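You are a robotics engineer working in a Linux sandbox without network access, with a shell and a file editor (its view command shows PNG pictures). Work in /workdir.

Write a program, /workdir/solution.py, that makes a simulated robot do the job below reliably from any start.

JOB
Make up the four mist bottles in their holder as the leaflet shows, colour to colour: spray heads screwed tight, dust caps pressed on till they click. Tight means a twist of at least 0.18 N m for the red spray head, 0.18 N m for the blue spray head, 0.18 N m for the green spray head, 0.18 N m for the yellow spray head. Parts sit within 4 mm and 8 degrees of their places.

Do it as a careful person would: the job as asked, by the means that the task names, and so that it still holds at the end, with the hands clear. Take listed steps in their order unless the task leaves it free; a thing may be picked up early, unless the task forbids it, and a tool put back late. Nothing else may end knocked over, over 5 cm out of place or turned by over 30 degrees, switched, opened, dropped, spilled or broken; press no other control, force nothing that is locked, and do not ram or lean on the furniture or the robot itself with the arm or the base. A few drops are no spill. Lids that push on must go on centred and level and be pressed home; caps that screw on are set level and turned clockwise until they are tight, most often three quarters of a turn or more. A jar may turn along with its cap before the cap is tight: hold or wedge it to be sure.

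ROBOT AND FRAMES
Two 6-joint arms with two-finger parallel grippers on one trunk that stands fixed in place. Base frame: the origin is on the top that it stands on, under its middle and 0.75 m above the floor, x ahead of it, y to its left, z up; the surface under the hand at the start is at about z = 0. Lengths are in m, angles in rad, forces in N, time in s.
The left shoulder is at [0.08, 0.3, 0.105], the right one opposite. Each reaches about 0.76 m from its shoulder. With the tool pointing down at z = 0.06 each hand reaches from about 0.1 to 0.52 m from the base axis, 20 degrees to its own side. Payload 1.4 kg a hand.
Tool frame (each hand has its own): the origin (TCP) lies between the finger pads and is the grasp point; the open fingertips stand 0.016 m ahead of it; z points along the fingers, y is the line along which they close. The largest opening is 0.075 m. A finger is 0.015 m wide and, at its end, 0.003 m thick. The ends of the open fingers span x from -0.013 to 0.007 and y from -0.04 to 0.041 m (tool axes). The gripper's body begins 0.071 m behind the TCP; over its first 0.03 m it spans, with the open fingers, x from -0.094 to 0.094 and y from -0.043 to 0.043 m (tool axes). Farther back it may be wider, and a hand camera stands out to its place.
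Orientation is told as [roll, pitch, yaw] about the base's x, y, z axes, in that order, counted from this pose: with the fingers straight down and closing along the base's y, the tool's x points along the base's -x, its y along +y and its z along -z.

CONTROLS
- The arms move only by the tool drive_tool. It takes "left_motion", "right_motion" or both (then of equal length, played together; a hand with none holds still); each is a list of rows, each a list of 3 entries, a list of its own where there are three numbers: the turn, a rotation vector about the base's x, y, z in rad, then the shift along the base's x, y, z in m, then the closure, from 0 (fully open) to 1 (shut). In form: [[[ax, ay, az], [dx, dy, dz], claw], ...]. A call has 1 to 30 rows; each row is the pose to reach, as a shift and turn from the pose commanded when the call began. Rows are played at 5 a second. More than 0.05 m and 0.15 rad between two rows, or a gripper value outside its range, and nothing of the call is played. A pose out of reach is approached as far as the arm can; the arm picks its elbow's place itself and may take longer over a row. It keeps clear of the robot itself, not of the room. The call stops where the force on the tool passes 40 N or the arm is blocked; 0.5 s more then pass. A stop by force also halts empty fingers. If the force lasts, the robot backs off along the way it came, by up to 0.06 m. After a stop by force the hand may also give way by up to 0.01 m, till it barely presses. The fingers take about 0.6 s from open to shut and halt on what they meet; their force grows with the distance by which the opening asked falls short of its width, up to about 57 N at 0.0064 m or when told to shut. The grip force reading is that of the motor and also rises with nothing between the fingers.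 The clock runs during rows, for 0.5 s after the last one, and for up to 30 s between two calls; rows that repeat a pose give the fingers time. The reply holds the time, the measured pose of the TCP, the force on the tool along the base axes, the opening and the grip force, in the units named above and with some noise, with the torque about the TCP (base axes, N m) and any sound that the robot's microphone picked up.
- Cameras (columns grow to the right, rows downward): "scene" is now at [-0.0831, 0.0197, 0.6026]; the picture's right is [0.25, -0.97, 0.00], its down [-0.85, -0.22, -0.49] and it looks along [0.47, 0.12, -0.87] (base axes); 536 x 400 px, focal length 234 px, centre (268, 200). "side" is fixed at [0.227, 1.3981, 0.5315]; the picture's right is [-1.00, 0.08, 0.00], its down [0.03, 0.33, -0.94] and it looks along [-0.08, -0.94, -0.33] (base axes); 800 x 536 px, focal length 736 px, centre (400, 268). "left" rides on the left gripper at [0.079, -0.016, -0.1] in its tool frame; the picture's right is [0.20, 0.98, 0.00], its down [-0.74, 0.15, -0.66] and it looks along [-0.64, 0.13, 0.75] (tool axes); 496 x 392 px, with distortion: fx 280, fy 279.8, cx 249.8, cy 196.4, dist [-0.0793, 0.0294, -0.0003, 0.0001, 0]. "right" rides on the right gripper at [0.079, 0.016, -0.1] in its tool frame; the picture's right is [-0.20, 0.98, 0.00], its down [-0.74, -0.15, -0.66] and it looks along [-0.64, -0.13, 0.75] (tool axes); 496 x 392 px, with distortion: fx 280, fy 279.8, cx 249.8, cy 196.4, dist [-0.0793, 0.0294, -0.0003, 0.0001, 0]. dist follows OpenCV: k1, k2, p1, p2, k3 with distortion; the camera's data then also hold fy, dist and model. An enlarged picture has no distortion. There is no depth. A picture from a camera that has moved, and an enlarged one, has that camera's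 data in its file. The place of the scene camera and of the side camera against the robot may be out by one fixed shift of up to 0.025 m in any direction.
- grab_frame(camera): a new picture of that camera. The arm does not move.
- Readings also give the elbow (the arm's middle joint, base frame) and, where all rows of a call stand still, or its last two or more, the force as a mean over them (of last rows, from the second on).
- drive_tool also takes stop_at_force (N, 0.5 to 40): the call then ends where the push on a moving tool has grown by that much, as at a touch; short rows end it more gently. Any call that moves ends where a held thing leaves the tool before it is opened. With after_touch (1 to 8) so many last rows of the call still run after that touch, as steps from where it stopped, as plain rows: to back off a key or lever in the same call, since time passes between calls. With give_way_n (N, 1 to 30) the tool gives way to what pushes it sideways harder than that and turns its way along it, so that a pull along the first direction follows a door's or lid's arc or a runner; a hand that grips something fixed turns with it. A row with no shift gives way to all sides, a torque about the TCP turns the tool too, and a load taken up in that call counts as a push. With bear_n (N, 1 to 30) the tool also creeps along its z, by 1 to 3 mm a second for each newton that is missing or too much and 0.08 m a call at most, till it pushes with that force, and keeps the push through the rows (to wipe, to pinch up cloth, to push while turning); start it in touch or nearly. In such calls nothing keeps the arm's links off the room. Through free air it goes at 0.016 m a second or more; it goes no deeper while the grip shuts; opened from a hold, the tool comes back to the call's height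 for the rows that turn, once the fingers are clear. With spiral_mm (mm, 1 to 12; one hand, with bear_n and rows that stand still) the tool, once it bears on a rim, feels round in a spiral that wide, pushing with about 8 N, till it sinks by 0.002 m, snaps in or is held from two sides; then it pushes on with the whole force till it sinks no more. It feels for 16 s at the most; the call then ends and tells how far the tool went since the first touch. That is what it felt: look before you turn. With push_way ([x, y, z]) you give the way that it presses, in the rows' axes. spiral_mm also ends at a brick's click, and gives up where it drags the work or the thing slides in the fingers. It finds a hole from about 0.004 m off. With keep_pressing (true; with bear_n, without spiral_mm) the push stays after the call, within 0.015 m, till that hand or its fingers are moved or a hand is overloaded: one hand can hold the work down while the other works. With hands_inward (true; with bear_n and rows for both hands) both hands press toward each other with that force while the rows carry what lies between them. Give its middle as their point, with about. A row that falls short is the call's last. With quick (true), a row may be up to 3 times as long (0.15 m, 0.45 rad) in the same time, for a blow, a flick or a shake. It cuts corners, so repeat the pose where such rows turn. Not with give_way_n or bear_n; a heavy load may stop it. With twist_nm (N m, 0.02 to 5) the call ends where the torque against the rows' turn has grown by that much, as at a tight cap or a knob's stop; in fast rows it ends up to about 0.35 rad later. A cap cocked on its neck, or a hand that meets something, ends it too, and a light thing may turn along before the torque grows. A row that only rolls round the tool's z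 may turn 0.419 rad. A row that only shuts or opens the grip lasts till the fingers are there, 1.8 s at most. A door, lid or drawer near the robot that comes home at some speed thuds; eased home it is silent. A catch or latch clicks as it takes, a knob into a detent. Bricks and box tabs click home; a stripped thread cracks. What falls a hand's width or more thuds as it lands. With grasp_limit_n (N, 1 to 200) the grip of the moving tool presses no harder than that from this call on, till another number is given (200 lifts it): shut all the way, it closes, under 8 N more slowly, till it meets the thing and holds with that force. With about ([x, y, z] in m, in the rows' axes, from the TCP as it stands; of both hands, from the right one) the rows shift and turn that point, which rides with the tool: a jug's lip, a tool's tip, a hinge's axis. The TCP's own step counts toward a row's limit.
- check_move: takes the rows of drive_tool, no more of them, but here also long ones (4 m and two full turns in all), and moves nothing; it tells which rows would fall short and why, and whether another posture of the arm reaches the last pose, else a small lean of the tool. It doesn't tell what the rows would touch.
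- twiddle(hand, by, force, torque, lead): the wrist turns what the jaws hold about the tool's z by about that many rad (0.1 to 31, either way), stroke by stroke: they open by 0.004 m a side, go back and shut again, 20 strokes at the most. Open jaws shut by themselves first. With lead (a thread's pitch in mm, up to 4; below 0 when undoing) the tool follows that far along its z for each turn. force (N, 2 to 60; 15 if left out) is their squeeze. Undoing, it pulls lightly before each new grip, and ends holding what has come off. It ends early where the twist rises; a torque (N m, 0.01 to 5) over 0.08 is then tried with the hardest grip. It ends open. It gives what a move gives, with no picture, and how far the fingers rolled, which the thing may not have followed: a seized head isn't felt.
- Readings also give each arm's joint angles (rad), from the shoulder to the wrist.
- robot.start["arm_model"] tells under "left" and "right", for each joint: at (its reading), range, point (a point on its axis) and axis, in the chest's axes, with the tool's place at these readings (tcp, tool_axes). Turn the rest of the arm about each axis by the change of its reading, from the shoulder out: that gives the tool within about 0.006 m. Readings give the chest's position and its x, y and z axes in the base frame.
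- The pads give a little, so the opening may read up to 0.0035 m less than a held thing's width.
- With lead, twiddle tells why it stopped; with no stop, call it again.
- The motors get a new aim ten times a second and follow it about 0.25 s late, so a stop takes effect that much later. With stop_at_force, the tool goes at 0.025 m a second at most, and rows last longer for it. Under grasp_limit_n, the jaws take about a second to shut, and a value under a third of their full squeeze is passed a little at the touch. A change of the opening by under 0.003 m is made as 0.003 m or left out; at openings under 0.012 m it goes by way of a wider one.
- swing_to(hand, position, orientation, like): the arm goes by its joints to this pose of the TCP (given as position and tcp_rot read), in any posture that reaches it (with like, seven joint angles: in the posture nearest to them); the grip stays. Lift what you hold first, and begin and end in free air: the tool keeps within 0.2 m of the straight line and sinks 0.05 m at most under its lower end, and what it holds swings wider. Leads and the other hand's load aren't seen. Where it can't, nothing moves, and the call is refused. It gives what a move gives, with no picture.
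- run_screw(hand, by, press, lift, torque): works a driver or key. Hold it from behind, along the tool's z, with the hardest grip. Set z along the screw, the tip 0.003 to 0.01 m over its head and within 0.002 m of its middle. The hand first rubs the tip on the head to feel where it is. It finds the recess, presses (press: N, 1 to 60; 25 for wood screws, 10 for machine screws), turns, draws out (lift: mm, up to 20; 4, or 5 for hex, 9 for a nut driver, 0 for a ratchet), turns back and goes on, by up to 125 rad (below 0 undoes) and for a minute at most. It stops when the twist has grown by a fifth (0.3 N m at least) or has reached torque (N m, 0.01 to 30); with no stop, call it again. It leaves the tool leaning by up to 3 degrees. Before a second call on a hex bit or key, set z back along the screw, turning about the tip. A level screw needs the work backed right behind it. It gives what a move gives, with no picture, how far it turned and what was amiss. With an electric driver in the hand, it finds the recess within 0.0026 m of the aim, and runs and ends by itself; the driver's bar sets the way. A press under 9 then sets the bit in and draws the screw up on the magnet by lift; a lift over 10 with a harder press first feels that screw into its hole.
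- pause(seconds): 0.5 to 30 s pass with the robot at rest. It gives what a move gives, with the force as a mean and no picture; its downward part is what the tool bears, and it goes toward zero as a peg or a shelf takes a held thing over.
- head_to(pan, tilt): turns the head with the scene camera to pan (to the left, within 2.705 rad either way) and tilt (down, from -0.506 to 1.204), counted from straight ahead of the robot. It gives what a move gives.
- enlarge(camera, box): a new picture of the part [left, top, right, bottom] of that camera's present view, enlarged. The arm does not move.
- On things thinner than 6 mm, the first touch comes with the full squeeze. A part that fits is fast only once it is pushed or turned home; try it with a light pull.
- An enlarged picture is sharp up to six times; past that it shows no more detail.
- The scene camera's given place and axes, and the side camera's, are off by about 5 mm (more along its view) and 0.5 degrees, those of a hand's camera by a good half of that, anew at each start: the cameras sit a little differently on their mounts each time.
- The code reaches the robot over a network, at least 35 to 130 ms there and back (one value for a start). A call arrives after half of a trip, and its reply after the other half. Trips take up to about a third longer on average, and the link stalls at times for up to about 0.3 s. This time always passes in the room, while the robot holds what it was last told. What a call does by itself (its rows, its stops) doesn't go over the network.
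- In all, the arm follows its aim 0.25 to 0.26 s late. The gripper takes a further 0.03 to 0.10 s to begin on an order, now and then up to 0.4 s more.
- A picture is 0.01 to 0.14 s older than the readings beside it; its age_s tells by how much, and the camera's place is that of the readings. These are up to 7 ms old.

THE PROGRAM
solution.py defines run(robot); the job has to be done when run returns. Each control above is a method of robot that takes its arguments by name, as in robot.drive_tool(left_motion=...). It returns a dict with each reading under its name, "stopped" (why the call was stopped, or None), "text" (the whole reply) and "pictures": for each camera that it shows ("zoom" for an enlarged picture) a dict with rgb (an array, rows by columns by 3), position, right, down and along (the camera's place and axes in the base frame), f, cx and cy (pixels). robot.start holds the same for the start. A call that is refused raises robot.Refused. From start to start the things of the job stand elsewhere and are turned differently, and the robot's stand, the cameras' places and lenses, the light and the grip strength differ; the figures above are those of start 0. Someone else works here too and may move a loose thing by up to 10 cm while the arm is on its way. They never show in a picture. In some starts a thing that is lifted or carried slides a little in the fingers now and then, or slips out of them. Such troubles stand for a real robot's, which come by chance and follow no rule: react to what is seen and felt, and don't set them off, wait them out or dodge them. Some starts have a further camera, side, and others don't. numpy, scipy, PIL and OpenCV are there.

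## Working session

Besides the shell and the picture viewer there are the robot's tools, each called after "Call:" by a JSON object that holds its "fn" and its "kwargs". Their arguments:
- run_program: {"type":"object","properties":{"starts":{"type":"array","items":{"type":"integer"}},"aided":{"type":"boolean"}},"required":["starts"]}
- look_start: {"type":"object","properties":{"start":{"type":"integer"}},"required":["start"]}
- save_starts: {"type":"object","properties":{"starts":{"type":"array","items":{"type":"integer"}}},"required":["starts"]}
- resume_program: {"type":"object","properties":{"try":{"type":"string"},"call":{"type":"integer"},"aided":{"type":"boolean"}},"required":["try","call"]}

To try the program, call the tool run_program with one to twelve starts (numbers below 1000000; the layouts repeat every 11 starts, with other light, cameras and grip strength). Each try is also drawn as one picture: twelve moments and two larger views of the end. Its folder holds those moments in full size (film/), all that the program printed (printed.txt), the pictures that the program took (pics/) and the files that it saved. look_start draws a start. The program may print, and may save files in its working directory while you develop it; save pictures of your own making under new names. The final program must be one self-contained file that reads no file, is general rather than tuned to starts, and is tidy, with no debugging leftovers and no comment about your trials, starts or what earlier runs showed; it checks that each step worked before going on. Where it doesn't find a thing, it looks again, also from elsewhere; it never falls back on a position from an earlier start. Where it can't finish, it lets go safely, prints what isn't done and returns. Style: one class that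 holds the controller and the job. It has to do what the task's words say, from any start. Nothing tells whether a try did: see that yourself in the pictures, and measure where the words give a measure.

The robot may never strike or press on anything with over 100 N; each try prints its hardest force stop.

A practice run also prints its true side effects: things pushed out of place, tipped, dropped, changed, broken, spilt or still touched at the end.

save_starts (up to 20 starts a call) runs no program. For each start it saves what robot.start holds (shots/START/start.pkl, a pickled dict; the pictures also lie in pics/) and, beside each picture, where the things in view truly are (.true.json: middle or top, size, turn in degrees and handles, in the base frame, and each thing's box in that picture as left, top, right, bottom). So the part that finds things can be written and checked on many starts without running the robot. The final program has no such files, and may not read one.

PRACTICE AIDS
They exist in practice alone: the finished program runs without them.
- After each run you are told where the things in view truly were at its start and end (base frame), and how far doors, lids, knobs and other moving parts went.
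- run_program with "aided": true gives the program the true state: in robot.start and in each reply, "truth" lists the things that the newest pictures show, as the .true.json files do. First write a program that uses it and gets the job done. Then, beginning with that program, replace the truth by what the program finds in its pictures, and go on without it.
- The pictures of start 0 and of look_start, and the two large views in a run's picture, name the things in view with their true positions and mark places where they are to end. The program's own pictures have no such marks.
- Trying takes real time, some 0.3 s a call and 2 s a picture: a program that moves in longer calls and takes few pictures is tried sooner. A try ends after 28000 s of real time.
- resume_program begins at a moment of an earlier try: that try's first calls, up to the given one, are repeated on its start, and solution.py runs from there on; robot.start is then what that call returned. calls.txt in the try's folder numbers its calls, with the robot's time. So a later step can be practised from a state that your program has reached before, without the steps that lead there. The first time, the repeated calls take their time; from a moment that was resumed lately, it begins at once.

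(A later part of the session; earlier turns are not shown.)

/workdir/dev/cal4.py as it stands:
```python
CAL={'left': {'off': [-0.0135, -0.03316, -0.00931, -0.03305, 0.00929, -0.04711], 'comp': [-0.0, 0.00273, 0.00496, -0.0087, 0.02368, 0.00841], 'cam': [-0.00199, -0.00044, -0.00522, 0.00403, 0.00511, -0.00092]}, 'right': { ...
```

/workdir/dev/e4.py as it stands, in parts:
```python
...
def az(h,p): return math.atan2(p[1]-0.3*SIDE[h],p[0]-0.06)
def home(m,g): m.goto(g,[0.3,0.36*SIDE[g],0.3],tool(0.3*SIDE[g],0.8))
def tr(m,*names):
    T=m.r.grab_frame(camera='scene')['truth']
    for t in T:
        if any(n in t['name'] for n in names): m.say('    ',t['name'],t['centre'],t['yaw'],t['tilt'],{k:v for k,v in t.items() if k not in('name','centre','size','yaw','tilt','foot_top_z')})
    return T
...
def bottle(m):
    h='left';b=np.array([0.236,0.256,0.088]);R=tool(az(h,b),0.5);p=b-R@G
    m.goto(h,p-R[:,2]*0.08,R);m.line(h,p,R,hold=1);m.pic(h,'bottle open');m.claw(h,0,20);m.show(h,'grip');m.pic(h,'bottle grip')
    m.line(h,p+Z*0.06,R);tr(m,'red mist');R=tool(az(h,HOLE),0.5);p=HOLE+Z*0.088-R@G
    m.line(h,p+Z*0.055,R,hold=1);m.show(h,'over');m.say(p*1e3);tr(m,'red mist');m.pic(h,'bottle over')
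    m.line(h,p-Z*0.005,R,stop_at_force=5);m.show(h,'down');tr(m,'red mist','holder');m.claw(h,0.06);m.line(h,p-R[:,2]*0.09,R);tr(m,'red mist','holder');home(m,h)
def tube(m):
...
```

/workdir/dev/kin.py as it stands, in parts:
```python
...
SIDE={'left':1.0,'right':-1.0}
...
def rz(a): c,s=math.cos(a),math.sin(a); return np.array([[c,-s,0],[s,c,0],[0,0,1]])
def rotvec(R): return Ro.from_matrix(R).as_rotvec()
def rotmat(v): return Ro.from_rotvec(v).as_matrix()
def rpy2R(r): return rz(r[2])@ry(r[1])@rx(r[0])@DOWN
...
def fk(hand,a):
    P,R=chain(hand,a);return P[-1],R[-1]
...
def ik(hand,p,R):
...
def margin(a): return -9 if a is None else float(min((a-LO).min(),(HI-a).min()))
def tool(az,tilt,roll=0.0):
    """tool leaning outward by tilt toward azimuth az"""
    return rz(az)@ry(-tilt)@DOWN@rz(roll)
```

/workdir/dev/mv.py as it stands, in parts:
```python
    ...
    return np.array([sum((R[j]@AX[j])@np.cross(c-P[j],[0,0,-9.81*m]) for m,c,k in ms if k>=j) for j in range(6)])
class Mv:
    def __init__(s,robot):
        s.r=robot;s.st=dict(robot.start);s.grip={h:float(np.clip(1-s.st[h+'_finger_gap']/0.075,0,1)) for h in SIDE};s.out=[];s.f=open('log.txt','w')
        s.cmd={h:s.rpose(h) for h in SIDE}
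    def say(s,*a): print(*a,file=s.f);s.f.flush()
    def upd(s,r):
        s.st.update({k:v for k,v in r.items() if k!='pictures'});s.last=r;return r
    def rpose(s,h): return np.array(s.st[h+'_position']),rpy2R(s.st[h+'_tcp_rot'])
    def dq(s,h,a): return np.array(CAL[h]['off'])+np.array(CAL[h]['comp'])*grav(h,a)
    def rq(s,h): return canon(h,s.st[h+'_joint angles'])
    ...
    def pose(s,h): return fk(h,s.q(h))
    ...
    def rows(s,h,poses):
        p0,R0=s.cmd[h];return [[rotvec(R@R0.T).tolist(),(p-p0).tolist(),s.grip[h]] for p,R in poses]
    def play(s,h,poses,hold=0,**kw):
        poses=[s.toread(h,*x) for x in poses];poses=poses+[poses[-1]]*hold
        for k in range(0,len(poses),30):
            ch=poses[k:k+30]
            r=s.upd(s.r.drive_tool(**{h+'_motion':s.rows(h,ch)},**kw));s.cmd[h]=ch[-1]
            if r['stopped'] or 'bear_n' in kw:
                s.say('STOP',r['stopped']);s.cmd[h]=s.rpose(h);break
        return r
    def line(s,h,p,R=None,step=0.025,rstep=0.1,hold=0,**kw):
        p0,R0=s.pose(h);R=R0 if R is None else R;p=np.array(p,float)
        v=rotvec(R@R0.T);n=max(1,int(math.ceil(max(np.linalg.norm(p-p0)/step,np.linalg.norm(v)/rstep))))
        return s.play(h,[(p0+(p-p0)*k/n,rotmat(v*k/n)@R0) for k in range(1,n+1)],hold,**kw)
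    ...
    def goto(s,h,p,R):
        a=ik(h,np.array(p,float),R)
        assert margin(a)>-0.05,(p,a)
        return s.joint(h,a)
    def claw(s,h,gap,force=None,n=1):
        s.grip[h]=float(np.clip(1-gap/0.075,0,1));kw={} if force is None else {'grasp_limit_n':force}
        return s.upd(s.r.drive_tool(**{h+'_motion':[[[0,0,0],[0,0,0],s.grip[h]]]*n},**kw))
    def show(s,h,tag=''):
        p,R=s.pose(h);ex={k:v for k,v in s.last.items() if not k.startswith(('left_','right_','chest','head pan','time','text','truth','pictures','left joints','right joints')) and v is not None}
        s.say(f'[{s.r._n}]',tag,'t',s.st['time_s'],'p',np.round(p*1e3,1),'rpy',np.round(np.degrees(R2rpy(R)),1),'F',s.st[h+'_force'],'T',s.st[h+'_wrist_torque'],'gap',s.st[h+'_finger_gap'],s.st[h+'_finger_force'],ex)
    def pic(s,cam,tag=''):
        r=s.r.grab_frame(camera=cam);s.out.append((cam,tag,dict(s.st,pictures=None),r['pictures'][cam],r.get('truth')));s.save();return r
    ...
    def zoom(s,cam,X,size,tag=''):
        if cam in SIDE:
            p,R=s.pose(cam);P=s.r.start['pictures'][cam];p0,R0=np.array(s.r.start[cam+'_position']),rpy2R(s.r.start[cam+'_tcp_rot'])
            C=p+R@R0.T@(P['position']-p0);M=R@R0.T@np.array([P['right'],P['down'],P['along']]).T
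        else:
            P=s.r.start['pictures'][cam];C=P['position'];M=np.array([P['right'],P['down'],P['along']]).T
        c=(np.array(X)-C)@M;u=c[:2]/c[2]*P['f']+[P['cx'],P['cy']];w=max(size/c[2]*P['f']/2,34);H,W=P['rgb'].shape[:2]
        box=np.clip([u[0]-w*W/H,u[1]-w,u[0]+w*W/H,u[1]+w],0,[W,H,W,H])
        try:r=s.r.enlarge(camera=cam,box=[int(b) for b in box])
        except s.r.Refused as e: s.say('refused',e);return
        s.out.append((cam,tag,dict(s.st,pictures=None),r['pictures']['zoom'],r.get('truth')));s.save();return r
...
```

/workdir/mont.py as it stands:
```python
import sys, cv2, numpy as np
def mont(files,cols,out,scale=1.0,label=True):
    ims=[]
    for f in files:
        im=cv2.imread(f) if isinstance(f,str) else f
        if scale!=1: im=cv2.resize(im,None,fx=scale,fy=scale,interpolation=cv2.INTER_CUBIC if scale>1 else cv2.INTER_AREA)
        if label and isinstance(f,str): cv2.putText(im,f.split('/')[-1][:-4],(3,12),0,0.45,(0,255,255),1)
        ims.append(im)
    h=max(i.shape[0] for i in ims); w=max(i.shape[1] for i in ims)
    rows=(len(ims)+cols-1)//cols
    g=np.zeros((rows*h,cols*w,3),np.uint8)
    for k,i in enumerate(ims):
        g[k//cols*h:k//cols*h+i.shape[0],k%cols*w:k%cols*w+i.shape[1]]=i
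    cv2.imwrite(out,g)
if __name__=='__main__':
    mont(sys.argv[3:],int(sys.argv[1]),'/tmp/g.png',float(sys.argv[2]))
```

View /tmp/g.png

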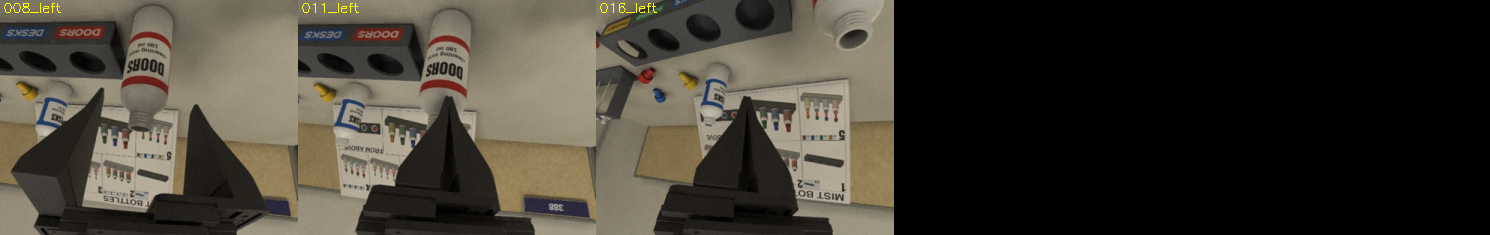

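```bash
cd /workdir/dev; cat ../runs/007_start4/calls.txt | head -12 | cut -c1-150; python3 - <<'E'
s=open('mv.py').read()
s=s.replace("""            if r['stopped'] or""","""            ex=extra(r)
            if ex:s.say('   note',ex)
            if np.linalg.norm(s.rpose(h)[0]-ch[-1][0])>0.008:s.say('   OFF',np.round((s.rpose(h)[0]-ch[-1][0])*1e3));s.cmd[h]=s.rpose(h)
            if r['stopped'] or""")
s=s.replace("class Mv:","""STD=('_position','_tcp_rot','_force','_mean force','_wrist_torque','_finger_gap','_finger_force','_joint angles','_elbow')
def extra(r):
    return [l for l in r['text'].split('\\n') if not (l.split(':')[0].endswith(STD) or l.startswith(('time_s','chest','head pan','left joints allow','right joints allow')))]
class Mv:""")
s=s.replace("ex={k:v for k,v in s.last.items() if not k.startswith(('left_','right_','chest','head pan','time','text','truth','pictures','left joints','right joints')) and v is not None}","ex=extra(s.last)")
open('mv.py','w').write(s)
E
cat > e5.py <<'E'
def run(robot):
    m=Mv(robot);h='left'
    b=np.array([0.236,0.256,0.088]);R=tool(az(h,b),0.5);p=b-R@G
    m.show(h) if 0 else 0
    def chk(p,R):
        p0,R0=m.cmd[h];rows=[]
        a0=m.rq(h);a=ik(h,p,R)
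        if margin(a)<0:return 'limit'
        for k in range(1,9):
            pp,RR=fk(h,a0+(a-a0)*k/8);rows.append([rotvec(RR@R0.T).tolist(),(pp-p0).tolist(),0])
        return robot.check_move(left_motion=rows)['text'][:170]
    m.say(chk(p,R))
    for z in (0.02,0.09,0.15):
      for t in (0,0.5):
        for r in (0.12,0.14,0.16,0.18,0.2,0.22):
            m.say(z,t,r,chk(np.array([0.06+r,0.3,z]),tool(0,t)))
E
cat kin.py cal4.py mv.py e4.py e5.py > ../solution.py
```

```text
1 1.4 s drive_tool
2 3.0 s drive_tool
3 4.6 s drive_tool
4 6.2 s drive_tool
5 8.0 s drive_tool
6 9.2 s drive_tool
7 9.2 s grab_frame
8 14.4 s drive_tool
9 14.5 s grab_frame
10 15.5 s drive_tool
11 15.6 s grab_frame
12 17.4 s drive_tool
```

Call:
{"fn": "resume_program", "kwargs": {"try": "runs/007_start4", "call": 4}}

```text
start 4: the program ran to its end; ended at 9 s after 37 calls; force stops 0; side effects: none; picture: runs/008_start4/film.png
truly, at the start (base frame, m): bottle holder middle [0.274, 0.053, 0.02], turned -89.0 degrees; red mist bottle middle [0.236, 0.256, 0.068], turned 88.0 degrees; dip tube middle [0.359, -0.231, 0.077], turned -92.0 degrees; blue mist bottle middle [0.406, 0.037, 0.068], turned 10.0 degrees; dip tube middle [0.357, -0.279, 0.077], turned -92.0 degrees; green mist bottle middle [0.188, 0.425, 0.068], turned -2.0 degrees; dip tube middle [0.356, -0.327, 0.077], turned -92.0 degrees; yellow mist bottle middle [0.138, 0.102, 0.068], turned 103.0 degrees; dip tube middle [0.355, -0.375, 0.077], turned -92.0 degrees; red spray head middle [0.367, -0.142, 0.013], turned -163.0 degrees; red dust cap middle [0.246, -0.158, 0.012], turned -141.0 degrees; blue spray head middle [0.461, -0.207, 0.013], turned -106.0 degrees; blue dust cap middle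 [0.044, -0.141, 0.012], turned 169.0 degrees; green spray head middle [0.144, 0.029, 0.013], turned -70.0 degrees; green dust cap middle [0.166, -0.341, 0.012], turned 113.0 degrees; yellow spray head middle [0.412, -0.055, 0.013], turned -74.0 degrees
truly, at the end (base frame, m): bottle holder middle [0.274, 0.053, 0.02], turned -89.0 degrees; red mist bottle middle [0.236, 0.256, 0.068], turned 88.0 degrees; dip tube middle [0.359, -0.231, 0.077], turned -92.0 degrees; blue mist bottle middle [0.406, 0.037, 0.068], turned 10.0 degrees; dip tube middle [0.357, -0.279, 0.077], turned -92.0 degrees; green mist bottle middle [0.188, 0.425, 0.068], turned -2.0 degrees; dip tube middle [0.356, -0.327, 0.077], turned -92.0 degrees; yellow mist bottle middle [0.138, 0.102, 0.068], turned 103.0 degrees; dip tube middle [0.355, -0.375, 0.077], turned -92.0 degrees; red spray head middle [0.367, -0.142, 0.013], turned -163.0 degrees; red dust cap middle [0.246, -0.158, 0.012], turned -141.0 degrees; blue spray head middle [0.461, -0.207, 0.013], turned -106.0 degrees; blue dust cap middle [0.044, -0.141, 0.012], turned 169.0 degrees; green spray head middle [0.144, 0.029, 0.013], turned -70.0 degrees; green dust cap middle [0.166, -0.341, 0.012], turned 113.0 degrees; yellow spray head middle [0.412, -0.055, 0.013], turned -74.0 degrees
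```

```bash
cd /workdir; d=$(ls -d runs/* | tail -1); cat $d/log.txt | cut -c1-200
```

```text
left hand would fall short: row 8 (row 8: the arm would meet the robot's body; short by 0.014 m and 0.035 rad; no clear posture reaches the last pose from here; it does w
0.02 0 0.12 left hand would fall short: row 7, 8 (row 7: the arm would meet the robot's body; short by 0.024 m and 0.052 rad; no clear posture reaches the last pose from here; it doe
0.02 0 0.14 left hand would fall short: row 8 (row 8: the arm would meet the robot's body; short by 0.039 m and 0.087 rad; no clear posture reaches the last pose from here; it does w
0.02 0 0.16 left hand would fall short: row 8 (row 8: the arm would meet the robot's body; short by 0.01 m and 0.017 rad; no clear posture reaches the last pose from here; it does wi
0.02 0 0.18 every row is in reach
0.02 0 0.2 every row is in reach
0.02 0 0.22 every row is in reach
0.02 0.5 0.12 left hand would fall short: row 6, 7, 8 (row 6: the arm would meet the robot's body; short by 0.039 m and 0.052 rad; no clear posture reaches the last pose from here)
0.02 0.5 0.14 left hand would fall short: row 6, 7, 8 (row 6: the arm would meet the robot's body; short by 0.026 m and 0.035 rad; no clear posture reaches the last pose from here)
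0.02 0.5 0.16 left hand would fall short: row 6, 7, 8 (row 6: the arm would meet the robot's body; short by 0.011 m and 0.017 rad; no clear posture reaches the last pose from here; it 
0.02 0.5 0.18 left hand would fall short: row 7, 8 (row 7: the arm would meet the robot's body; short by 0.03 m and 0.035 rad; no clear posture reaches the last pose from here; it does
0.02 0.5 0.2 left hand would fall short: row 8 (row 8: the arm would meet the robot's body; short by 0.026 m and 0.035 rad; no clear posture reaches the last pose from here; it does w
0.02 0.5 0.22 every row is in reach
0.09 0 0.12 every row is in reach
0.09 0 0.14 every row is in reach
0.09 0 0.16 every row is in reach
0.09 0 0.18 every row is in reach
0.09 0 0.2 every row is in reach
0.09 0 0.22 every row is in reach
0.09 0.5 0.12 left hand would fall short: row 7, 8 (row 7: the arm would meet the robot's body; short by 0.02 m and 0.035 rad; no clear posture reaches the last pose from here; it does
0.09 0.5 0.14 left hand would fall short: row 7, 8 (row 7: the arm would meet the robot's body; short by 0.013 m and 0.017 rad; no clear posture reaches the last pose from here; it doe
0.09 0.5 0.16 left hand would fall short: row 8 (row 8: the arm would meet the robot's body; short by 0.031 m and 0.052 rad; no clear posture reaches the last pose from here; it does w
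0.09 0.5 0.18 left hand would fall short: row 8 (row 8: the arm would meet the robot's body; short by 0.015 m and 0.017 rad; no clear posture reaches the last pose from here; it does w
0.09 0.5 0.2 every row is in reach
0.09 0.5 0.22 every row is in reach
0.15 0 0.12 every row is in reach
0.15 0 0.14 every row is in reach
0.15 0 0.16 every row is in reach
0.15 0 0.18 every row is in reach
0.15 0 0.2 every row is in reach
0.15 0 0.22 every row is in reach
0.15 0.5 0.12 every row is in reach
0.15 0.5 0.14 every row is in reach
0.15 0.5 0.16 every row is in reach
0.15 0.5 0.18 every row is in reach
0.15 0.5 0.2 every row is in reach
0.15 0.5 0.22 every row is in reach
```

```bash
cd /workdir/dev; sed -i 's/R=tool(az(h,b),0.5);p=b-R@G/R=tool(az(h,b),0.25);p=b-R@G/; s/R=tool(az(h,HOLE),0.5)/R=tool(az(h,HOLE),0.25)/; s/m.line(h,p-R\[:,2\]\*0.09,R)/m.line(h,p-R[:,2]*0.08,R)/' e4.py; cat kin.py cal4.py mv.py e4.py > ../solution.py
```

```text
(no output)
```

Call:
{"fn": "run_program", "kwargs": {"starts": [4], "aided": true}}

```text
start 4: the program ran to its end; ended at 50 s after 48 calls; force stops 0; side effects: none; picture: runs/009_start4/film.png
truly, at the start (base frame, m): bottle holder middle [0.274, 0.053, 0.02], turned -89.0 degrees; red mist bottle middle [0.236, 0.256, 0.068], turned 88.0 degrees; dip tube middle [0.359, -0.231, 0.077], turned -92.0 degrees; blue mist bottle middle [0.406, 0.037, 0.068], turned 10.0 degrees; dip tube middle [0.357, -0.279, 0.077], turned -92.0 degrees; green mist bottle middle [0.188, 0.425, 0.068], turned -2.0 degrees; dip tube middle [0.356, -0.327, 0.077], turned -92.0 degrees; yellow mist bottle middle [0.138, 0.102, 0.068], turned 103.0 degrees; dip tube middle [0.355, -0.375, 0.077], turned -92.0 degrees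; red spray head middle [0.367, -0.142, 0.013], turned -163.0 degrees; red dust cap middle [0.246, -0.158, 0.012], turned -141.0 degrees; blue spray head middle [0.461, -0.207, 0.013], turned -106.0 degrees; blue dust cap middle [0.044, -0.141, 0.012], turned 169.0 degrees; green spray head middle [0.144, 0.029, 0.013], turned -70.0 degrees; green dust cap middle [0.166, -0.341, 0.012], turned 113.0 degrees; yellow spray head middle [0.412, -0.055, 0.013], turned -74.0 degrees
truly, at the end (base frame, m): bottle holder middle [0.274, 0.053, 0.02], turned -89.0 degrees; red mist bottle middle [0.272, 0.168, 0.073], turned 71.0 degrees; dip tube middle [0.272, 0.168, 0.09], turned -39.0 degrees; blue mist bottle middle [0.406, 0.037, 0.068], turned 10.0 degrees; dip tube middle [0.357, -0.278, 0.077], turned -91.0 degrees; green mist bottle middle [0.188, 0.425, 0.068], turned -2.0 degrees; dip tube middle [0.356, -0.325, 0.077], turned -92.0 degrees; yellow mist bottle middle [0.138, 0.102, 0.068], turned 103.0 degrees; dip tube middle [0.355, -0.373, 0.077], turned -92.0 degrees; red spray head middle [0.367, -0.142, 0.013], turned -163.0 degrees; red dust cap middle [0.246, -0.158, 0.012], turned -141.0 degrees; blue spray head middle [0.461, -0.207, 0.013], turned -106.0 degrees; blue dust cap middle [0.044, -0.141, 0.012], turned 169.0 degrees; green spray head middle [0.144, 0.029, 0.013], turned -70.0 degrees; green dust cap middle [0.166, -0.341, 0.012], turned 113.0 degrees; yellow spray head middle [0.412, -0.055, 0.013], turned -74.0 degrees
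```

```bash
cd /workdir; d=$(ls -d runs/* | tail -1); cat $d/log.txt | grep -v -e '0.3[25]7, -0.279' -e '-0.327' -e '-0.375'; python3 mont.py 5 0.6 $(ls $d/pics/*.png | tail -n +5 | grep -v scene)
```

```text
[9] grip t 12.9 p [233.8 257.1  95.7] rpy [  0.  -14.1 -13.9] F [2.3, 0.6, 0.8] T [-0.02, 0.07, -0.03] gap 0.0437 16.1 []
     red mist bottle [0.238, 0.258, 0.126] 90.0 0 {}
[13] over t 15.8 p [267.5 173.3 149.5] rpy [ -0.1 -13.7 -31.2] F [-0.5, 0.1, -0.7] T [0.01, 0.02, -0.02] gap 0.0434 16.9 []
[270.271  171.0171  95.7513]
     red mist bottle [0.27, 0.171, 0.121] 73.0 0 {}
   note ["stopped in row 3 (left hand): the force on the tool changed by as much as was asked; the commanded pose now lies on the row's line, as far along as the tool got"]
   OFF [-1.  0. 10.]
STOP stopped in row 3 (left hand): the force on the tool changed by as much as was asked; the commanded pose now lies on the row's line, as far along as the tool got
[16] down t 19.0 p [268.9 171.  101.2] rpy [ -0.1 -14.1 -31.2] F [-0.2, -0.3, 1.0] T [0.02, -0.03, 0.01] gap 0.0434 16.6 ["stopped in row 3 (left hand): the force on the tool changed by as much as was asked; the commanded pose now lies on the row's line, as far along as the tool got"]
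     bottle holder [0.274, 0.053, 0.019] -89.0 0 {}
     red mist bottle [0.271, 0.169, 0.072] 72.0 0 {}
     bottle holder [0.274, 0.053, 0.02] -89.0 0 {}
     red mist bottle [0.271, 0.169, 0.073] 73.0 0 {}
[26] grip t 30.0 p [ 354.7 -231.9  144.1] rpy [  0.3 -54.7  13.1] F [0.6, 0.2, 0.4] T [-0.02, 0.05, -0.01] gap 0.0086 37.3 []
[29] lift t 33.1 p [ 352.6 -230.3  284.3] rpy [  0.1 -54.6  13.6] F [-1.0, 0.0, -2.6] T [0.02, -0.05, 0.04] gap 0.0086 37.4 []
     dip tube [0.354, -0.229, 0.216] -91.0 2 {}
     dip tube [0.357, -0.278, 0.077] -91.0 0 {}
     dip tube [0.356, -0.325, 0.077] -92.0 0 {}
     dip tube [0.355, -0.373, 0.077] -92.0 0 {}
     dip tube [0.268, 0.163, 0.206] -38.0 3 {}
     dip tube [0.357, -0.278, 0.077] -91.0 0 {}
     dip tube [0.356, -0.325, 0.077] -92.0 0 {}
     dip tube [0.355, -0.373, 0.077] -92.0 0 {}
   note ["stopped in row 1 (right hand): the force on the tool changed by as much as was asked; the commanded pose now lies on the row's line, as far along as the tool got"]
   OFF [-0.  1. 14.]
STOP stopped in row 1 (right hand): the force on the tool changed by as much as was asked; the commanded pose now lies on the row's line, as far along as the tool got
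[41] down t 41.8 p [268.7 165.  165. ] rpy [  0.4 -54.   65.7] F [0.8, 0.0, -0.2] T [0.04, 0.01, 0.02] gap 0.0086 36.9 ["stopped in row 1 (right hand): the force on the tool changed by as much as was asked; the commanded pose now lies on the row's line, as far along as the tool got"]
     dip tube [0.268, 0.16, 0.094] -37.0 4 {}
     dip tube [0.357, -0.278, 0.077] -91.0 0 {}
     dip tube [0.356, -0.325, 0.077] -92.0 0 {}
     dip tube [0.355, -0.373, 0.077] -92.0 0 {}
     red mist bottle [0.272, 0.168, 0.073] 71.0 0 {}
     dip tube [0.272, 0.168, 0.09] -39.0 0 {}
     dip tube [0.357, -0.278, 0.077] -91.0 0 {}
     dip tube [0.356, -0.325, 0.077] -92.0 0 {}
     dip tube [0.355, -0.373, 0.077] -92.0 0 {}
[49] end t 49.8 p [ 301.1 -360.   302.2] rpy [ -0.  -46.1 -16.9] F [-0.2, -1.2, 1.4] T [0.01, 0.04, 0.06] gap 0.0298 0.1 []
```

View /tmp/g.png

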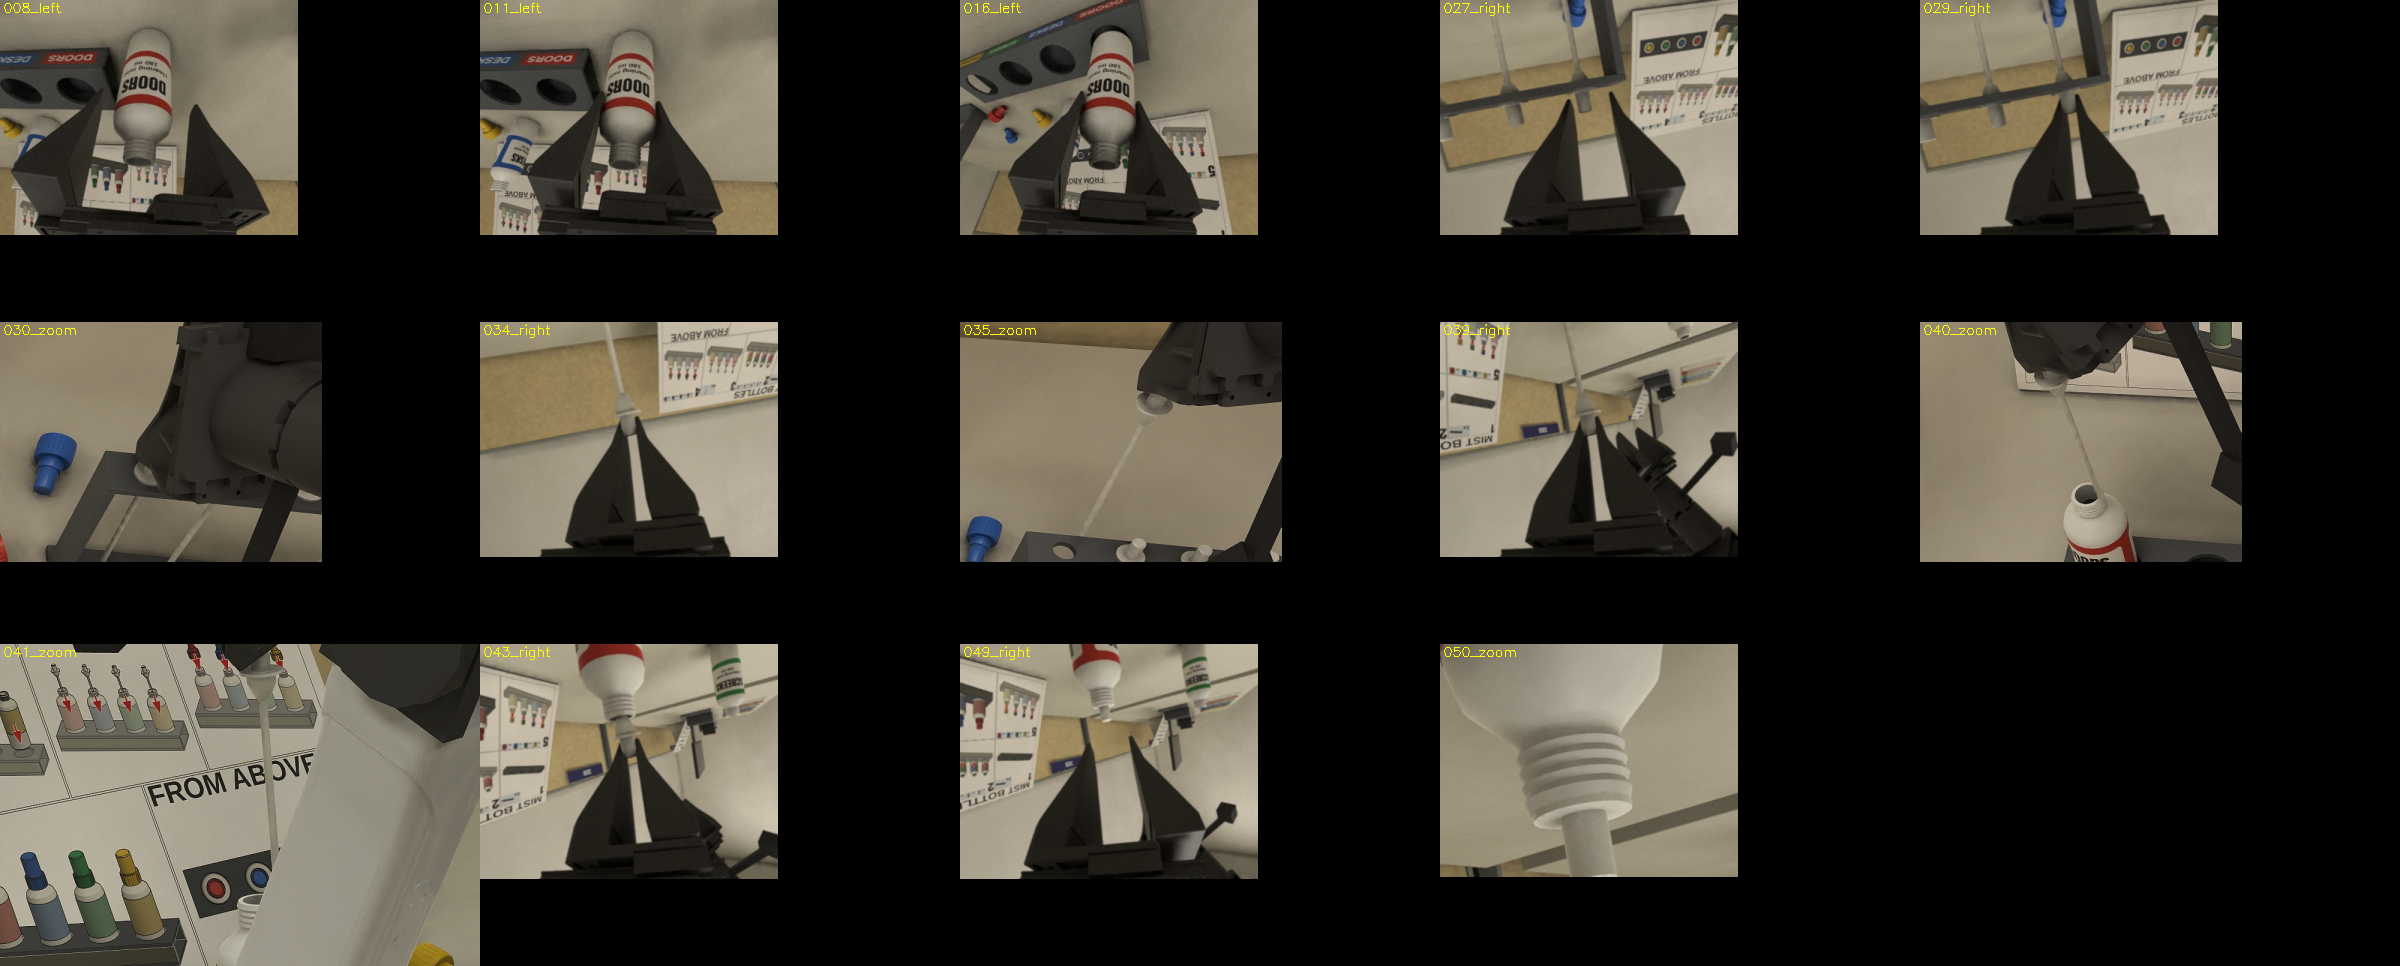

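```bash
cd /workdir/dev; cat > e6.py <<'E'
NECK=np.array([0.272,0.168,0.140])
def pickpose(c,uaz,alpha):
    u=np.array([math.cos(uaz),math.sin(uaz),0]);z=-Z*math.cos(alpha)-u*math.sin(alpha);x=-u*math.cos(alpha)+Z*math.sin(alpha)
    return np.array([x,np.cross(z,x),z]).T
def head(m):
    h='right';c=np.array([0.367,-0.142,0.013]);uaz=np.radians(-163-90);e=np.radians(16)
    u=np.array([math.cos(uaz)*math.cos(e),math.sin(uaz)*math.cos(e),-math.sin(e)]);al=np.radians(30)
    R=pickpose(c,uaz,al);g=c-u*0.012;p=g-R@np.array([0,0,0.005]);m.say(ik(h,p,R),p)
    m.claw(h,0.05);m.goto(h,p+Z*0.19,rotmat(rotvec(R@m.pose(h)[1].T)*0.6)@m.pose(h)[1]);m.goto(h,p+Z*0.1,R);m.pic(h,'head above');m.line(h,p+Z*0.03,R);m.pic(h,'head above');m.line(h,p,R,hold=1,step=0.01);m.pic(h,'head open')
    m.claw(h,0,20);m.show(h,'grip');m.pic(h,'head grip');m.line(h,p+Z*0.1,R);tr(m,'red spray');m.pic(h,'head lift');m.zoom(h,p+Z*0.1,0.06,'inhand')
    R=tool(az(h,NECK),np.radians(106)-al);g=NECK+Z*0.005;p=g-R@np.array([0,0,0.005])
    m.goto(h,[0.3,-0.05,0.24],tool(0.8,1.0));m.goto(h,p+Z*0.05,R);m.line(h,p+Z*0.03,R,hold=1);m.show(h,'over');T=tr(m,'red spray','red mist');m.pic(h,'head over');m.zoom(h,NECK+Z*0.025,0.09,'head over')
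    t=[t for t in T if t['name']=='red spray head'][0];d=NECK-np.array(t['centre']);d[2]=0;p=p+d
    m.line(h,p+Z*0.03,R,hold=1);tr(m,'red spray');m.line(h,p-Z*0.02,R,stop_at_force=4,step=0.004);m.show(h,'down');tr(m,'red spray','red mist');m.zoom(h,NECK+Z*0.01,0.07,'head on')
    p=m.pose(h)[0];m.claw(h,0.045);tr(m,'red spray');m.line(h,p-R[:,2]*0.05,R);tr(m,'red spray','red mist');m.zoom(h,NECK+Z*0.01,0.07,'head left');m.line(h,p-R[:,2]*0.08+Z*0.06,R);home(m,h)
def run(robot):
    m=Mv(robot);head(m);m.show('right','end')
E
cat kin.py cal4.py mv.py e4.py e6.py > ../solution.py
```

```text
(no output)
```

Call:
{"fn": "resume_program", "kwargs": {"try": "runs/009_start4", "call": 48, "aided": true}}

```text
start 4: the program crashed; ended at 63 s after 13 calls; force stops 0; side effects: mist head red is still touched; picture: runs/010_start4/film.png
truly, at the start (base frame, m): bottle holder middle [0.274, 0.053, 0.02], turned -89.0 degrees; red mist bottle middle [0.236, 0.256, 0.068], turned 88.0 degrees; dip tube middle [0.359, -0.231, 0.077], turned -92.0 degrees; blue mist bottle middle [0.406, 0.037, 0.068], turned 10.0 degrees; dip tube middle [0.357, -0.279, 0.077], turned -92.0 degrees; green mist bottle middle [0.188, 0.425, 0.068], turned -2.0 degrees; dip tube middle [0.356, -0.327, 0.077], turned -92.0 degrees; yellow mist bottle middle [0.138, 0.102, 0.068], turned 103.0 degrees; dip tube middle [0.355, -0.375, 0.077], turned -92.0 degrees; red spray head middle [0.367, -0.142, 0.013], turned -163.0 degrees; red dust cap middle [0.246, -0.158, 0.012], turned -141.0 degrees; blue spray head middle [0.461, -0.207, 0.013], turned -106.0 degrees; blue dust cap middle [0.044, -0.141, 0.012], turned 169.0 degrees; green spray head middle [0.144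, 0.029, 0.013], turned -70.0 degrees; green dust cap middle [0.166, -0.341, 0.012], turned 113.0 degrees; yellow spray head middle [0.412, -0.055, 0.013], turned -74.0 degrees
truly, at the end (base frame, m): bottle holder middle [0.274, 0.053, 0.019], turned -89.0 degrees; red mist bottle middle [0.273, 0.168, 0.072], turned 71.0 degrees; dip tube middle [0.272, 0.168, 0.09], turned -39.0 degrees; blue mist bottle middle [0.41, 0.041, 0.068], turned 9.0 degrees; dip tube middle [0.357, -0.278, 0.077], turned -91.0 degrees; green mist bottle middle [0.188, 0.425, 0.068], turned -2.0 degrees; dip tube middle [0.356, -0.325, 0.077], turned -92.0 degrees; yellow mist bottle middle [0.138, 0.102, 0.068], turned 103.0 degrees; dip tube middle [0.355, -0.373, 0.077], turned -92.0 degrees; red spray head middle [0.365, -0.145, 0.078], turned -165.0 degrees; red dust cap middle [0.246, -0.158, 0.012], turned -141.0 degrees; blue spray head middle [0.461, -0.207, 0.013], turned -106.0 degrees; blue dust cap middle [0.044, -0.141, 0.012], turned 169.0 degrees; green spray head middle [0.144, 0.029, 0.013], turned -70.0 degrees; green dust cap middle [0.166, -0.341, 0.012], turned 113.0 degrees; yellow spray head middle [0.412, -0.055, 0.013], turned -74.0 degrees
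Traceback (most recent call last):
  File "solution.py", line 160, in run
    m=Mv(robot);head(m);m.show('right','end')
                ~~~~^^^
  File "solution.py", line 153, in head
    m.claw(h,0,20);m.show(h,'grip');m.pic(h,'head grip');m.line(h,p+Z*0.1,R);tr(m,'red spray');m.pic(h,'head lift');m.zoom(h,p+Z*0.1,0.06,'inhand')
                                                                                                                    ~~~~~~^^^^^^^^^^^^^^^^^^^^^^^^^
  File "solution.py", line 103, in zoom
    p,R=s.pose(cam);P=s.r.start['pictures'][cam];p0,R0=np.array(s.r.start[cam+'_position']),rpy2R(s.r.start[cam+'_tcp_rot'])
                      ~~~~~~~~~~~~~~~~~~~~~^^^^^
KeyError: 'right'
```

```bash
cd /workdir; d=$(ls -d runs/* | tail -1); cat $d/log.txt | cut -c1-220; python3 mont.py 5 0.6 $(ls $d/pics/*.png | grep -v -e scene -e 000_)
```

```text
[ 0.769   0.6126  1.6354  1.1504  0.4615 -1.0379] [ 0.3696 -0.1506  0.0206]
   OFF [ 3.  4. 16.]
[10] grip t 61.7 p [ 367.8 -149.5   34.4] rpy [  0.1  28.9 107.4] F [-0.7, -0.6, 8.2] T [0.81, 0.6, 0.05] gap 0.0295 15.9 []
   OFF [ -4.  -4. -20.]
     red spray head [0.365, -0.145, 0.078] -165.0 108 {}
```

View /tmp/g.png

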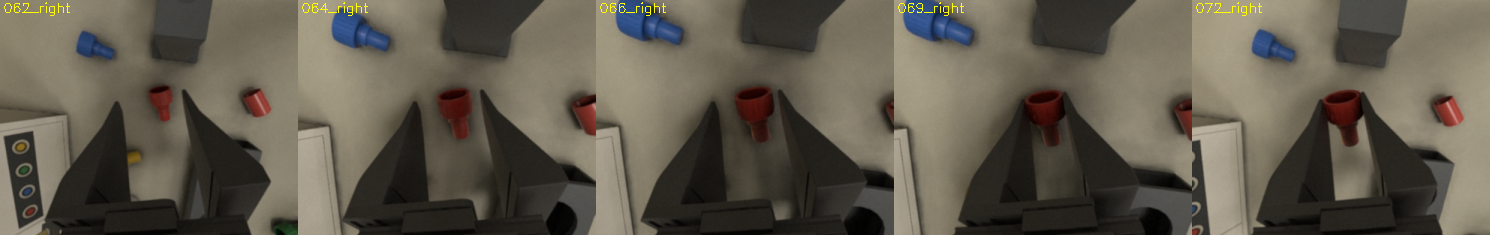

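```bash
cd /workdir/dev; python3 - <<'E'
import pickle,numpy as np
from kin import *
d=pickle.load(open('../shots/4/start.pkl','rb'));o={}
for c,P in d['pictures'].items():
    M=np.array([P['right'],P['down'],P['along']]).T;C=P['position']
    if c in SIDE: R0=rpy2R(d[c+'_tcp_rot']);C=R0.T@(C-d[c+'_position']);M=R0.T@M
    o[c]=(np.round(C,4).tolist(),np.round(M,4).tolist(),P['f'],P['cx'],P['cy'],P['rgb'].shape[:2])
open('cal4.py','a').write('CAMS='+repr(o)+'\n')
s=open('mv.py').read()
a=s.index("        if cam in SIDE:\n            p,R=s.pose(cam)");b=s.index("        box=np.clip")
s=s[:a]+"""        C,M,f,cx,cy,(H,W)=CAMS[cam];C=np.array(C);M=np.array(M)
        if cam in SIDE: p,R=s.pose(cam);C=p+R@C;M=R@M
        c=(np.array(X)-C)@M;u=c[:2]/c[2]*f+[cx,cy];w=max(size/c[2]*f/2,34)
"""+s[b:]
s=s.replace(";s.cmd[h]=s.rpose(h)\n            if r['stopped']","\n            if r['stopped']")
open('mv.py','w').write(s)
E
sed -i 's/al=np.radians(30)/al=np.radians(20)/' e6.py; cat kin.py cal4.py mv.py e4.py e6.py > ../solution.py
```

```text
(no output)
```

Call:
{"fn": "resume_program", "kwargs": {"try": "runs/009_start4", "call": 48, "aided": true}}

```text
start 4: the program ran to its end; ended at 81 s after 32 calls; force stops 0; side effects: none; picture: runs/011_start4/film.png
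truly, at the start (base frame, m): bottle holder middle [0.274, 0.053, 0.02], turned -89.0 degrees; red mist bottle middle [0.236, 0.256, 0.068], turned 88.0 degrees; dip tube middle [0.359, -0.231, 0.077], turned -92.0 degrees; blue mist bottle middle [0.406, 0.037, 0.068], turned 10.0 degrees; dip tube middle [0.357, -0.279, 0.077], turned -92.0 degrees; green mist bottle middle [0.188, 0.425, 0.068], turned -2.0 degrees; dip tube middle [0.356, -0.327, 0.077], turned -92.0 degrees; yellow mist bottle middle [0.138, 0.102, 0.068], turned 103.0 degrees; dip tube middle [0.355, -0.375, 0.077], turned -92.0 degrees; red spray head middle [0.367, -0.142, 0.013], turned -163.0 degrees; red dust cap middle [0.246, -0.158, 0.012], turned -141.0 degrees; blue spray head middle [0.461, -0.207, 0.013], turned -106.0 degrees; blue dust cap middle [0.044, -0.141, 0.012], turned 169.0 degrees; green spray head middle [0.144, 0.029, 0.013], turned -70.0 degrees; green dust cap middle [0.166, -0.341, 0.012], turned 113.0 degrees; yellow spray head middle [0.412, -0.055, 0.013], turned -74.0 degrees
truly, at the end (base frame, m): bottle holder middle [0.274, 0.053, 0.02], turned -89.0 degrees; red mist bottle middle [0.272, 0.168, 0.073], turned 71.0 degrees; dip tube middle [0.273, 0.169, 0.09], turned -40.0 degrees; blue mist bottle middle [0.406, 0.037, 0.068], turned 10.0 degrees; dip tube middle [0.357, -0.278, 0.077], turned -91.0 degrees; green mist bottle middle [0.188, 0.425, 0.068], turned -2.0 degrees; dip tube middle [0.356, -0.325, 0.077], turned -92.0 degrees; yellow mist bottle middle [0.138, 0.102, 0.068], turned 103.0 degrees; dip tube middle [0.355, -0.373, 0.077], turned -92.0 degrees; red spray head middle [0.272, 0.168, 0.156], turned 145.0 degrees; red dust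 cap middle [0.246, -0.158, 0.012], turned -141.0 degrees; blue spray head middle [0.461, -0.207, 0.013], turned -106.0 degrees; blue dust cap middle [0.044, -0.141, 0.012], turned 169.0 degrees; green spray head middle [0.144, 0.029, 0.013], turned -70.0 degrees; green dust cap middle [0.166, -0.341, 0.012], turned 113.0 degrees; yellow spray head middle [0.412, -0.055, 0.013], turned -74.0 degrees
```

```bash
cd /workdir; d=$(ls -d runs/* | tail -1); cat $d/log.txt | cut -c1-220; python3 mont.py 4 0.6 $(ls $d/pics/*.png | grep -v -e scene -e 000_ | tail -n +4)
```

```text
[ 0.7118  0.5156  1.6998  1.072   0.3183 -1.1323] [ 0.3699 -0.1514  0.021 ]
[10] grip t 61.4 p [ 369.9 -150.9   24.2] rpy [ -0.4  19.7 106.9] F [-0.2, 0.0, 0.1] T [0.1, 0.08, 0.01] gap 0.029 17.2 []
     red spray head [0.369, -0.14, 0.104] -160.0 106 {}
[18] over t 69.9 p [269.4 163.2 176.4] rpy [  3.4 -85.8  61.8] F [0.4, 0.3, -0.1] T [0.02, 0.02, 0.0] gap 0.0288 15.8 []
     red mist bottle [0.272, 0.168, 0.073] 71.0 0 {}
     red spray head [0.269, 0.166, 0.183] 143.0 1 {}
     red spray head [0.27, 0.167, 0.181] 143.0 1 {}
   note ["stopped in row 11 (right hand): the force on the tool changed by as much as was asked; the commanded pose now lies on the row's line, as far along as the tool got"]
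   OFF [ 1.  1. 34.]
STOP stopped in row 11 (right hand): the force on the tool changed by as much as was asked; the commanded pose now lies on the row's line, as far along as the tool got
[24] down t 74.1 p [274.5 167.2 158.9] rpy [ 26.  -89.3  39.1] F [0.1, 0.1, 0.7] T [0.06, -0.02, -0.04] gap 0.0288 16.0 ["stopped in row 11 (right hand): the force on the tool changed by as much as was asked; the command
     red mist bottle [0.272, 0.168, 0.073] 71.0 0 {}
     red spray head [0.273, 0.168, 0.164] 143.0 3 {}
     red spray head [0.272, 0.168, 0.156] 145.0 0 {}
     red mist bottle [0.272, 0.168, 0.073] 71.0 0 {}
     red spray head [0.272, 0.168, 0.156] 145.0 0 {}
[33] end t 81.3 p [ 301.4 -361.4  294.5] rpy [ -0.  -44.8 -17. ] F [0.1, 1.5, -4.4] T [-0.03, -0.07, -0.05] gap 0.0449 0.0 []
```

View /tmp/g.png

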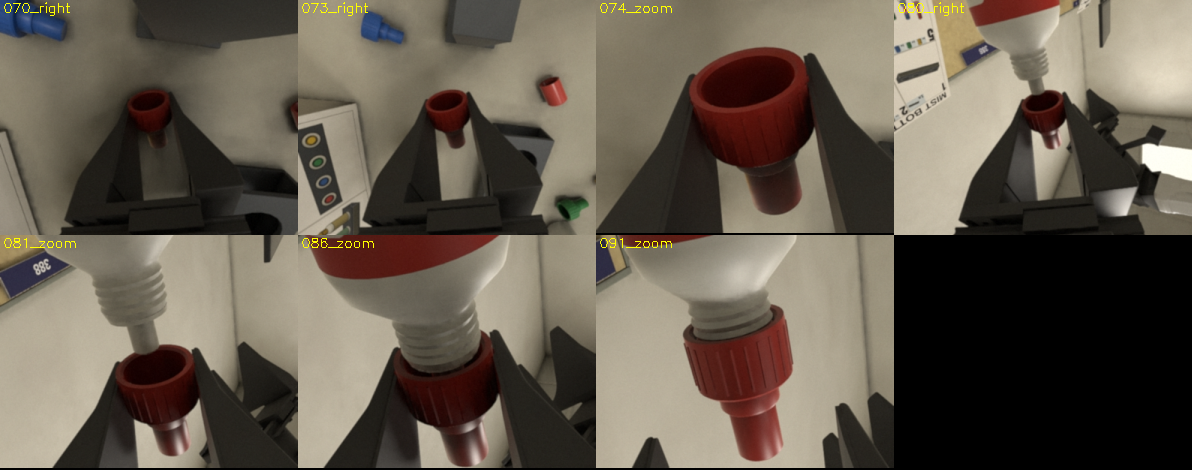

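```bash
cd /workdir/dev; cat > e7.py <<'E'
def run(robot):
    m=Mv(robot);h='left';R=tool(az(h,NECK),0);p=NECK+Z*0.010
    m.claw(h,0.05);m.goto(h,p+Z*0.06-rz(az(h,NECK))@[0.02,0,0],tool(az(h,NECK),0.3));m.line(h,p+Z*0.01,R);m.line(h,p,R,hold=1);m.show(h,'at');m.pic(h);tr(m,'red spray','red mist')
    for k in range(3):
        r=m.upd(robot.twiddle(hand=h,by=2.5,force=15,torque=0.3,lead=3));m.show(h,'twiddle');tr(m,'red spray','red mist','holder');m.zoom(h,NECK,0.07)
E
cat kin.py cal4.py mv.py e4.py e6.py e7.py > ../solution.py
```

```text
(no output)
```

Call:
{"fn": "resume_program", "kwargs": {"try": "runs/011_start4", "call": 80, "aided": true}}

```text
start 4: the program ran to its end; ended at 311 s after 15 calls; force stops 0; side effects: none; picture: runs/012_start4/film.png
truly, at the start (base frame, m): bottle holder middle [0.274, 0.053, 0.02], turned -89.0 degrees; red mist bottle middle [0.236, 0.256, 0.068], turned 88.0 degrees; dip tube middle [0.359, -0.231, 0.077], turned -92.0 degrees; blue mist bottle middle [0.406, 0.037, 0.068], turned 10.0 degrees; dip tube middle [0.357, -0.279, 0.077], turned -92.0 degrees; green mist bottle middle [0.188, 0.425, 0.068], turned -2.0 degrees; dip tube middle [0.356, -0.327, 0.077], turned -92.0 degrees; yellow mist bottle middle [0.138, 0.102, 0.068], turned 103.0 degrees; dip tube middle [0.355, -0.375, 0.077], turned -92.0 degrees; red spray head middle [0.367, -0.142, 0.013], turned -163.0 degrees; red dust cap middle [0.246, -0.158, 0.012], turned -141.0 degrees; blue spray head middle [0.461, -0.207, 0.013], turned -106.0 degrees; blue dust cap middle [0.044, -0.141, 0.012], turned 169.0 degrees; green spray head middle [0.144, 0.029, 0.013], turned -70.0 degrees; green dust cap middle [0.166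, -0.341, 0.012], turned 113.0 degrees; yellow spray head middle [0.412, -0.055, 0.013], turned -74.0 degrees
truly, at the end (base frame, m): bottle holder middle [0.273, 0.053, 0.02], turned -89.0 degrees; red mist bottle middle [0.272, 0.167, 0.073], turned -70.0 degrees; dip tube middle [0.272, 0.167, 0.09], turned -179.0 degrees; blue mist bottle middle [0.406, 0.037, 0.068], turned 10.0 degrees; dip tube middle [0.357, -0.278, 0.077], turned -91.0 degrees; green mist bottle middle [0.188, 0.425, 0.068], turned -2.0 degrees; dip tube middle [0.356, -0.325, 0.077], turned -92.0 degrees; yellow mist bottle middle [0.138, 0.102, 0.068], turned 103.0 degrees; dip tube middle [0.355, -0.373, 0.077], turned -92.0 degrees; red spray head middle [0.272, 0.167, 0.156], turned -52.0 degrees; red dust cap middle [0.246, -0.158, 0.012], turned -141.0 degrees; blue spray head middle [0.461, -0.207, 0.013], turned -106.0 degrees; blue dust cap middle [0.044, -0.141, 0.012], turned 169.0 degrees; green spray head middle [0.144, 0.029, 0.013], turned -70.0 degrees; green dust cap middle [0.166, -0.341, 0.012], turned 113.0 degrees; yellow spray head middle [0.412, -0.055, 0.013], turned -74.0 degrees
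```

```bash
cd /workdir; d=$(ls -d runs/* | tail -1); cat $d/log.txt | cut -c1-420; tail -3 $d/calls.txt; python3 mont.py 4 0.6 $(ls $d/pics/*.png | grep -v -e scene -e 000_ )
```

```text
[5] at t 87.1 p [271.8 168.3 150.9] rpy [  0.3  -0.  -32.1] F [0.3, -0.9, 0.3] T [0.05, 0.0, -0.02] gap 0.0494 0.0 []
     red mist bottle [0.273, 0.168, 0.073] 71.0 0 {}
     red spray head [0.273, 0.168, 0.156] 143.0 0 {}
[8] twiddle t 174.4 p [272.5 171.  119.5] rpy [   0.1    0.5 -102.4] F [-0.2, -0.3, 0.8] T [-0.02, 0.0, -0.01] gap 0.0749 0.0 ['fingers rolled: 1.798', 'strokes: 5']
     bottle holder [0.274, 0.053, 0.02] -89.0 0 {}
     red mist bottle [0.273, 0.166, 0.073] 22.0 0 {}
     red spray head [0.273, 0.166, 0.156] 40.0 0 {}
[11] twiddle t 242.8 p [271.  172.8 115.2] rpy [  0.6   0.7 -83.1] F [-0.4, 0.3, 0.1] T [-0.01, -0.01, 0.01] gap 0.0749 0.0 ['fingers rolled: 0.733', 'strokes: 4']
     bottle holder [0.274, 0.053, 0.02] -89.0 0 {}
     red mist bottle [0.274, 0.166, 0.073] -23.0 0 {}
     red spray head [0.274, 0.166, 0.156] -4.0 0 {}
[14] twiddle t 310.6 p [265.8 168.3 114.6] rpy [   0.4    1.4 -157.7] F [-0.5, 0.3, 0.1] T [0.02, 0.01, 0.0] gap 0.0749 0.0 ['fingers rolled: 0.925', 'strokes: 4']
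     bottle holder [0.273, 0.053, 0.02] -89.0 0 {}
     red mist bottle [0.272, 0.167, 0.073] -70.0 0 {}
     red spray head [0.272, 0.167, 0.156] -52.0 0 {}
93 310.6 s twiddle
94 310.7 s grab_frame
95 310.8 s enlarge
```

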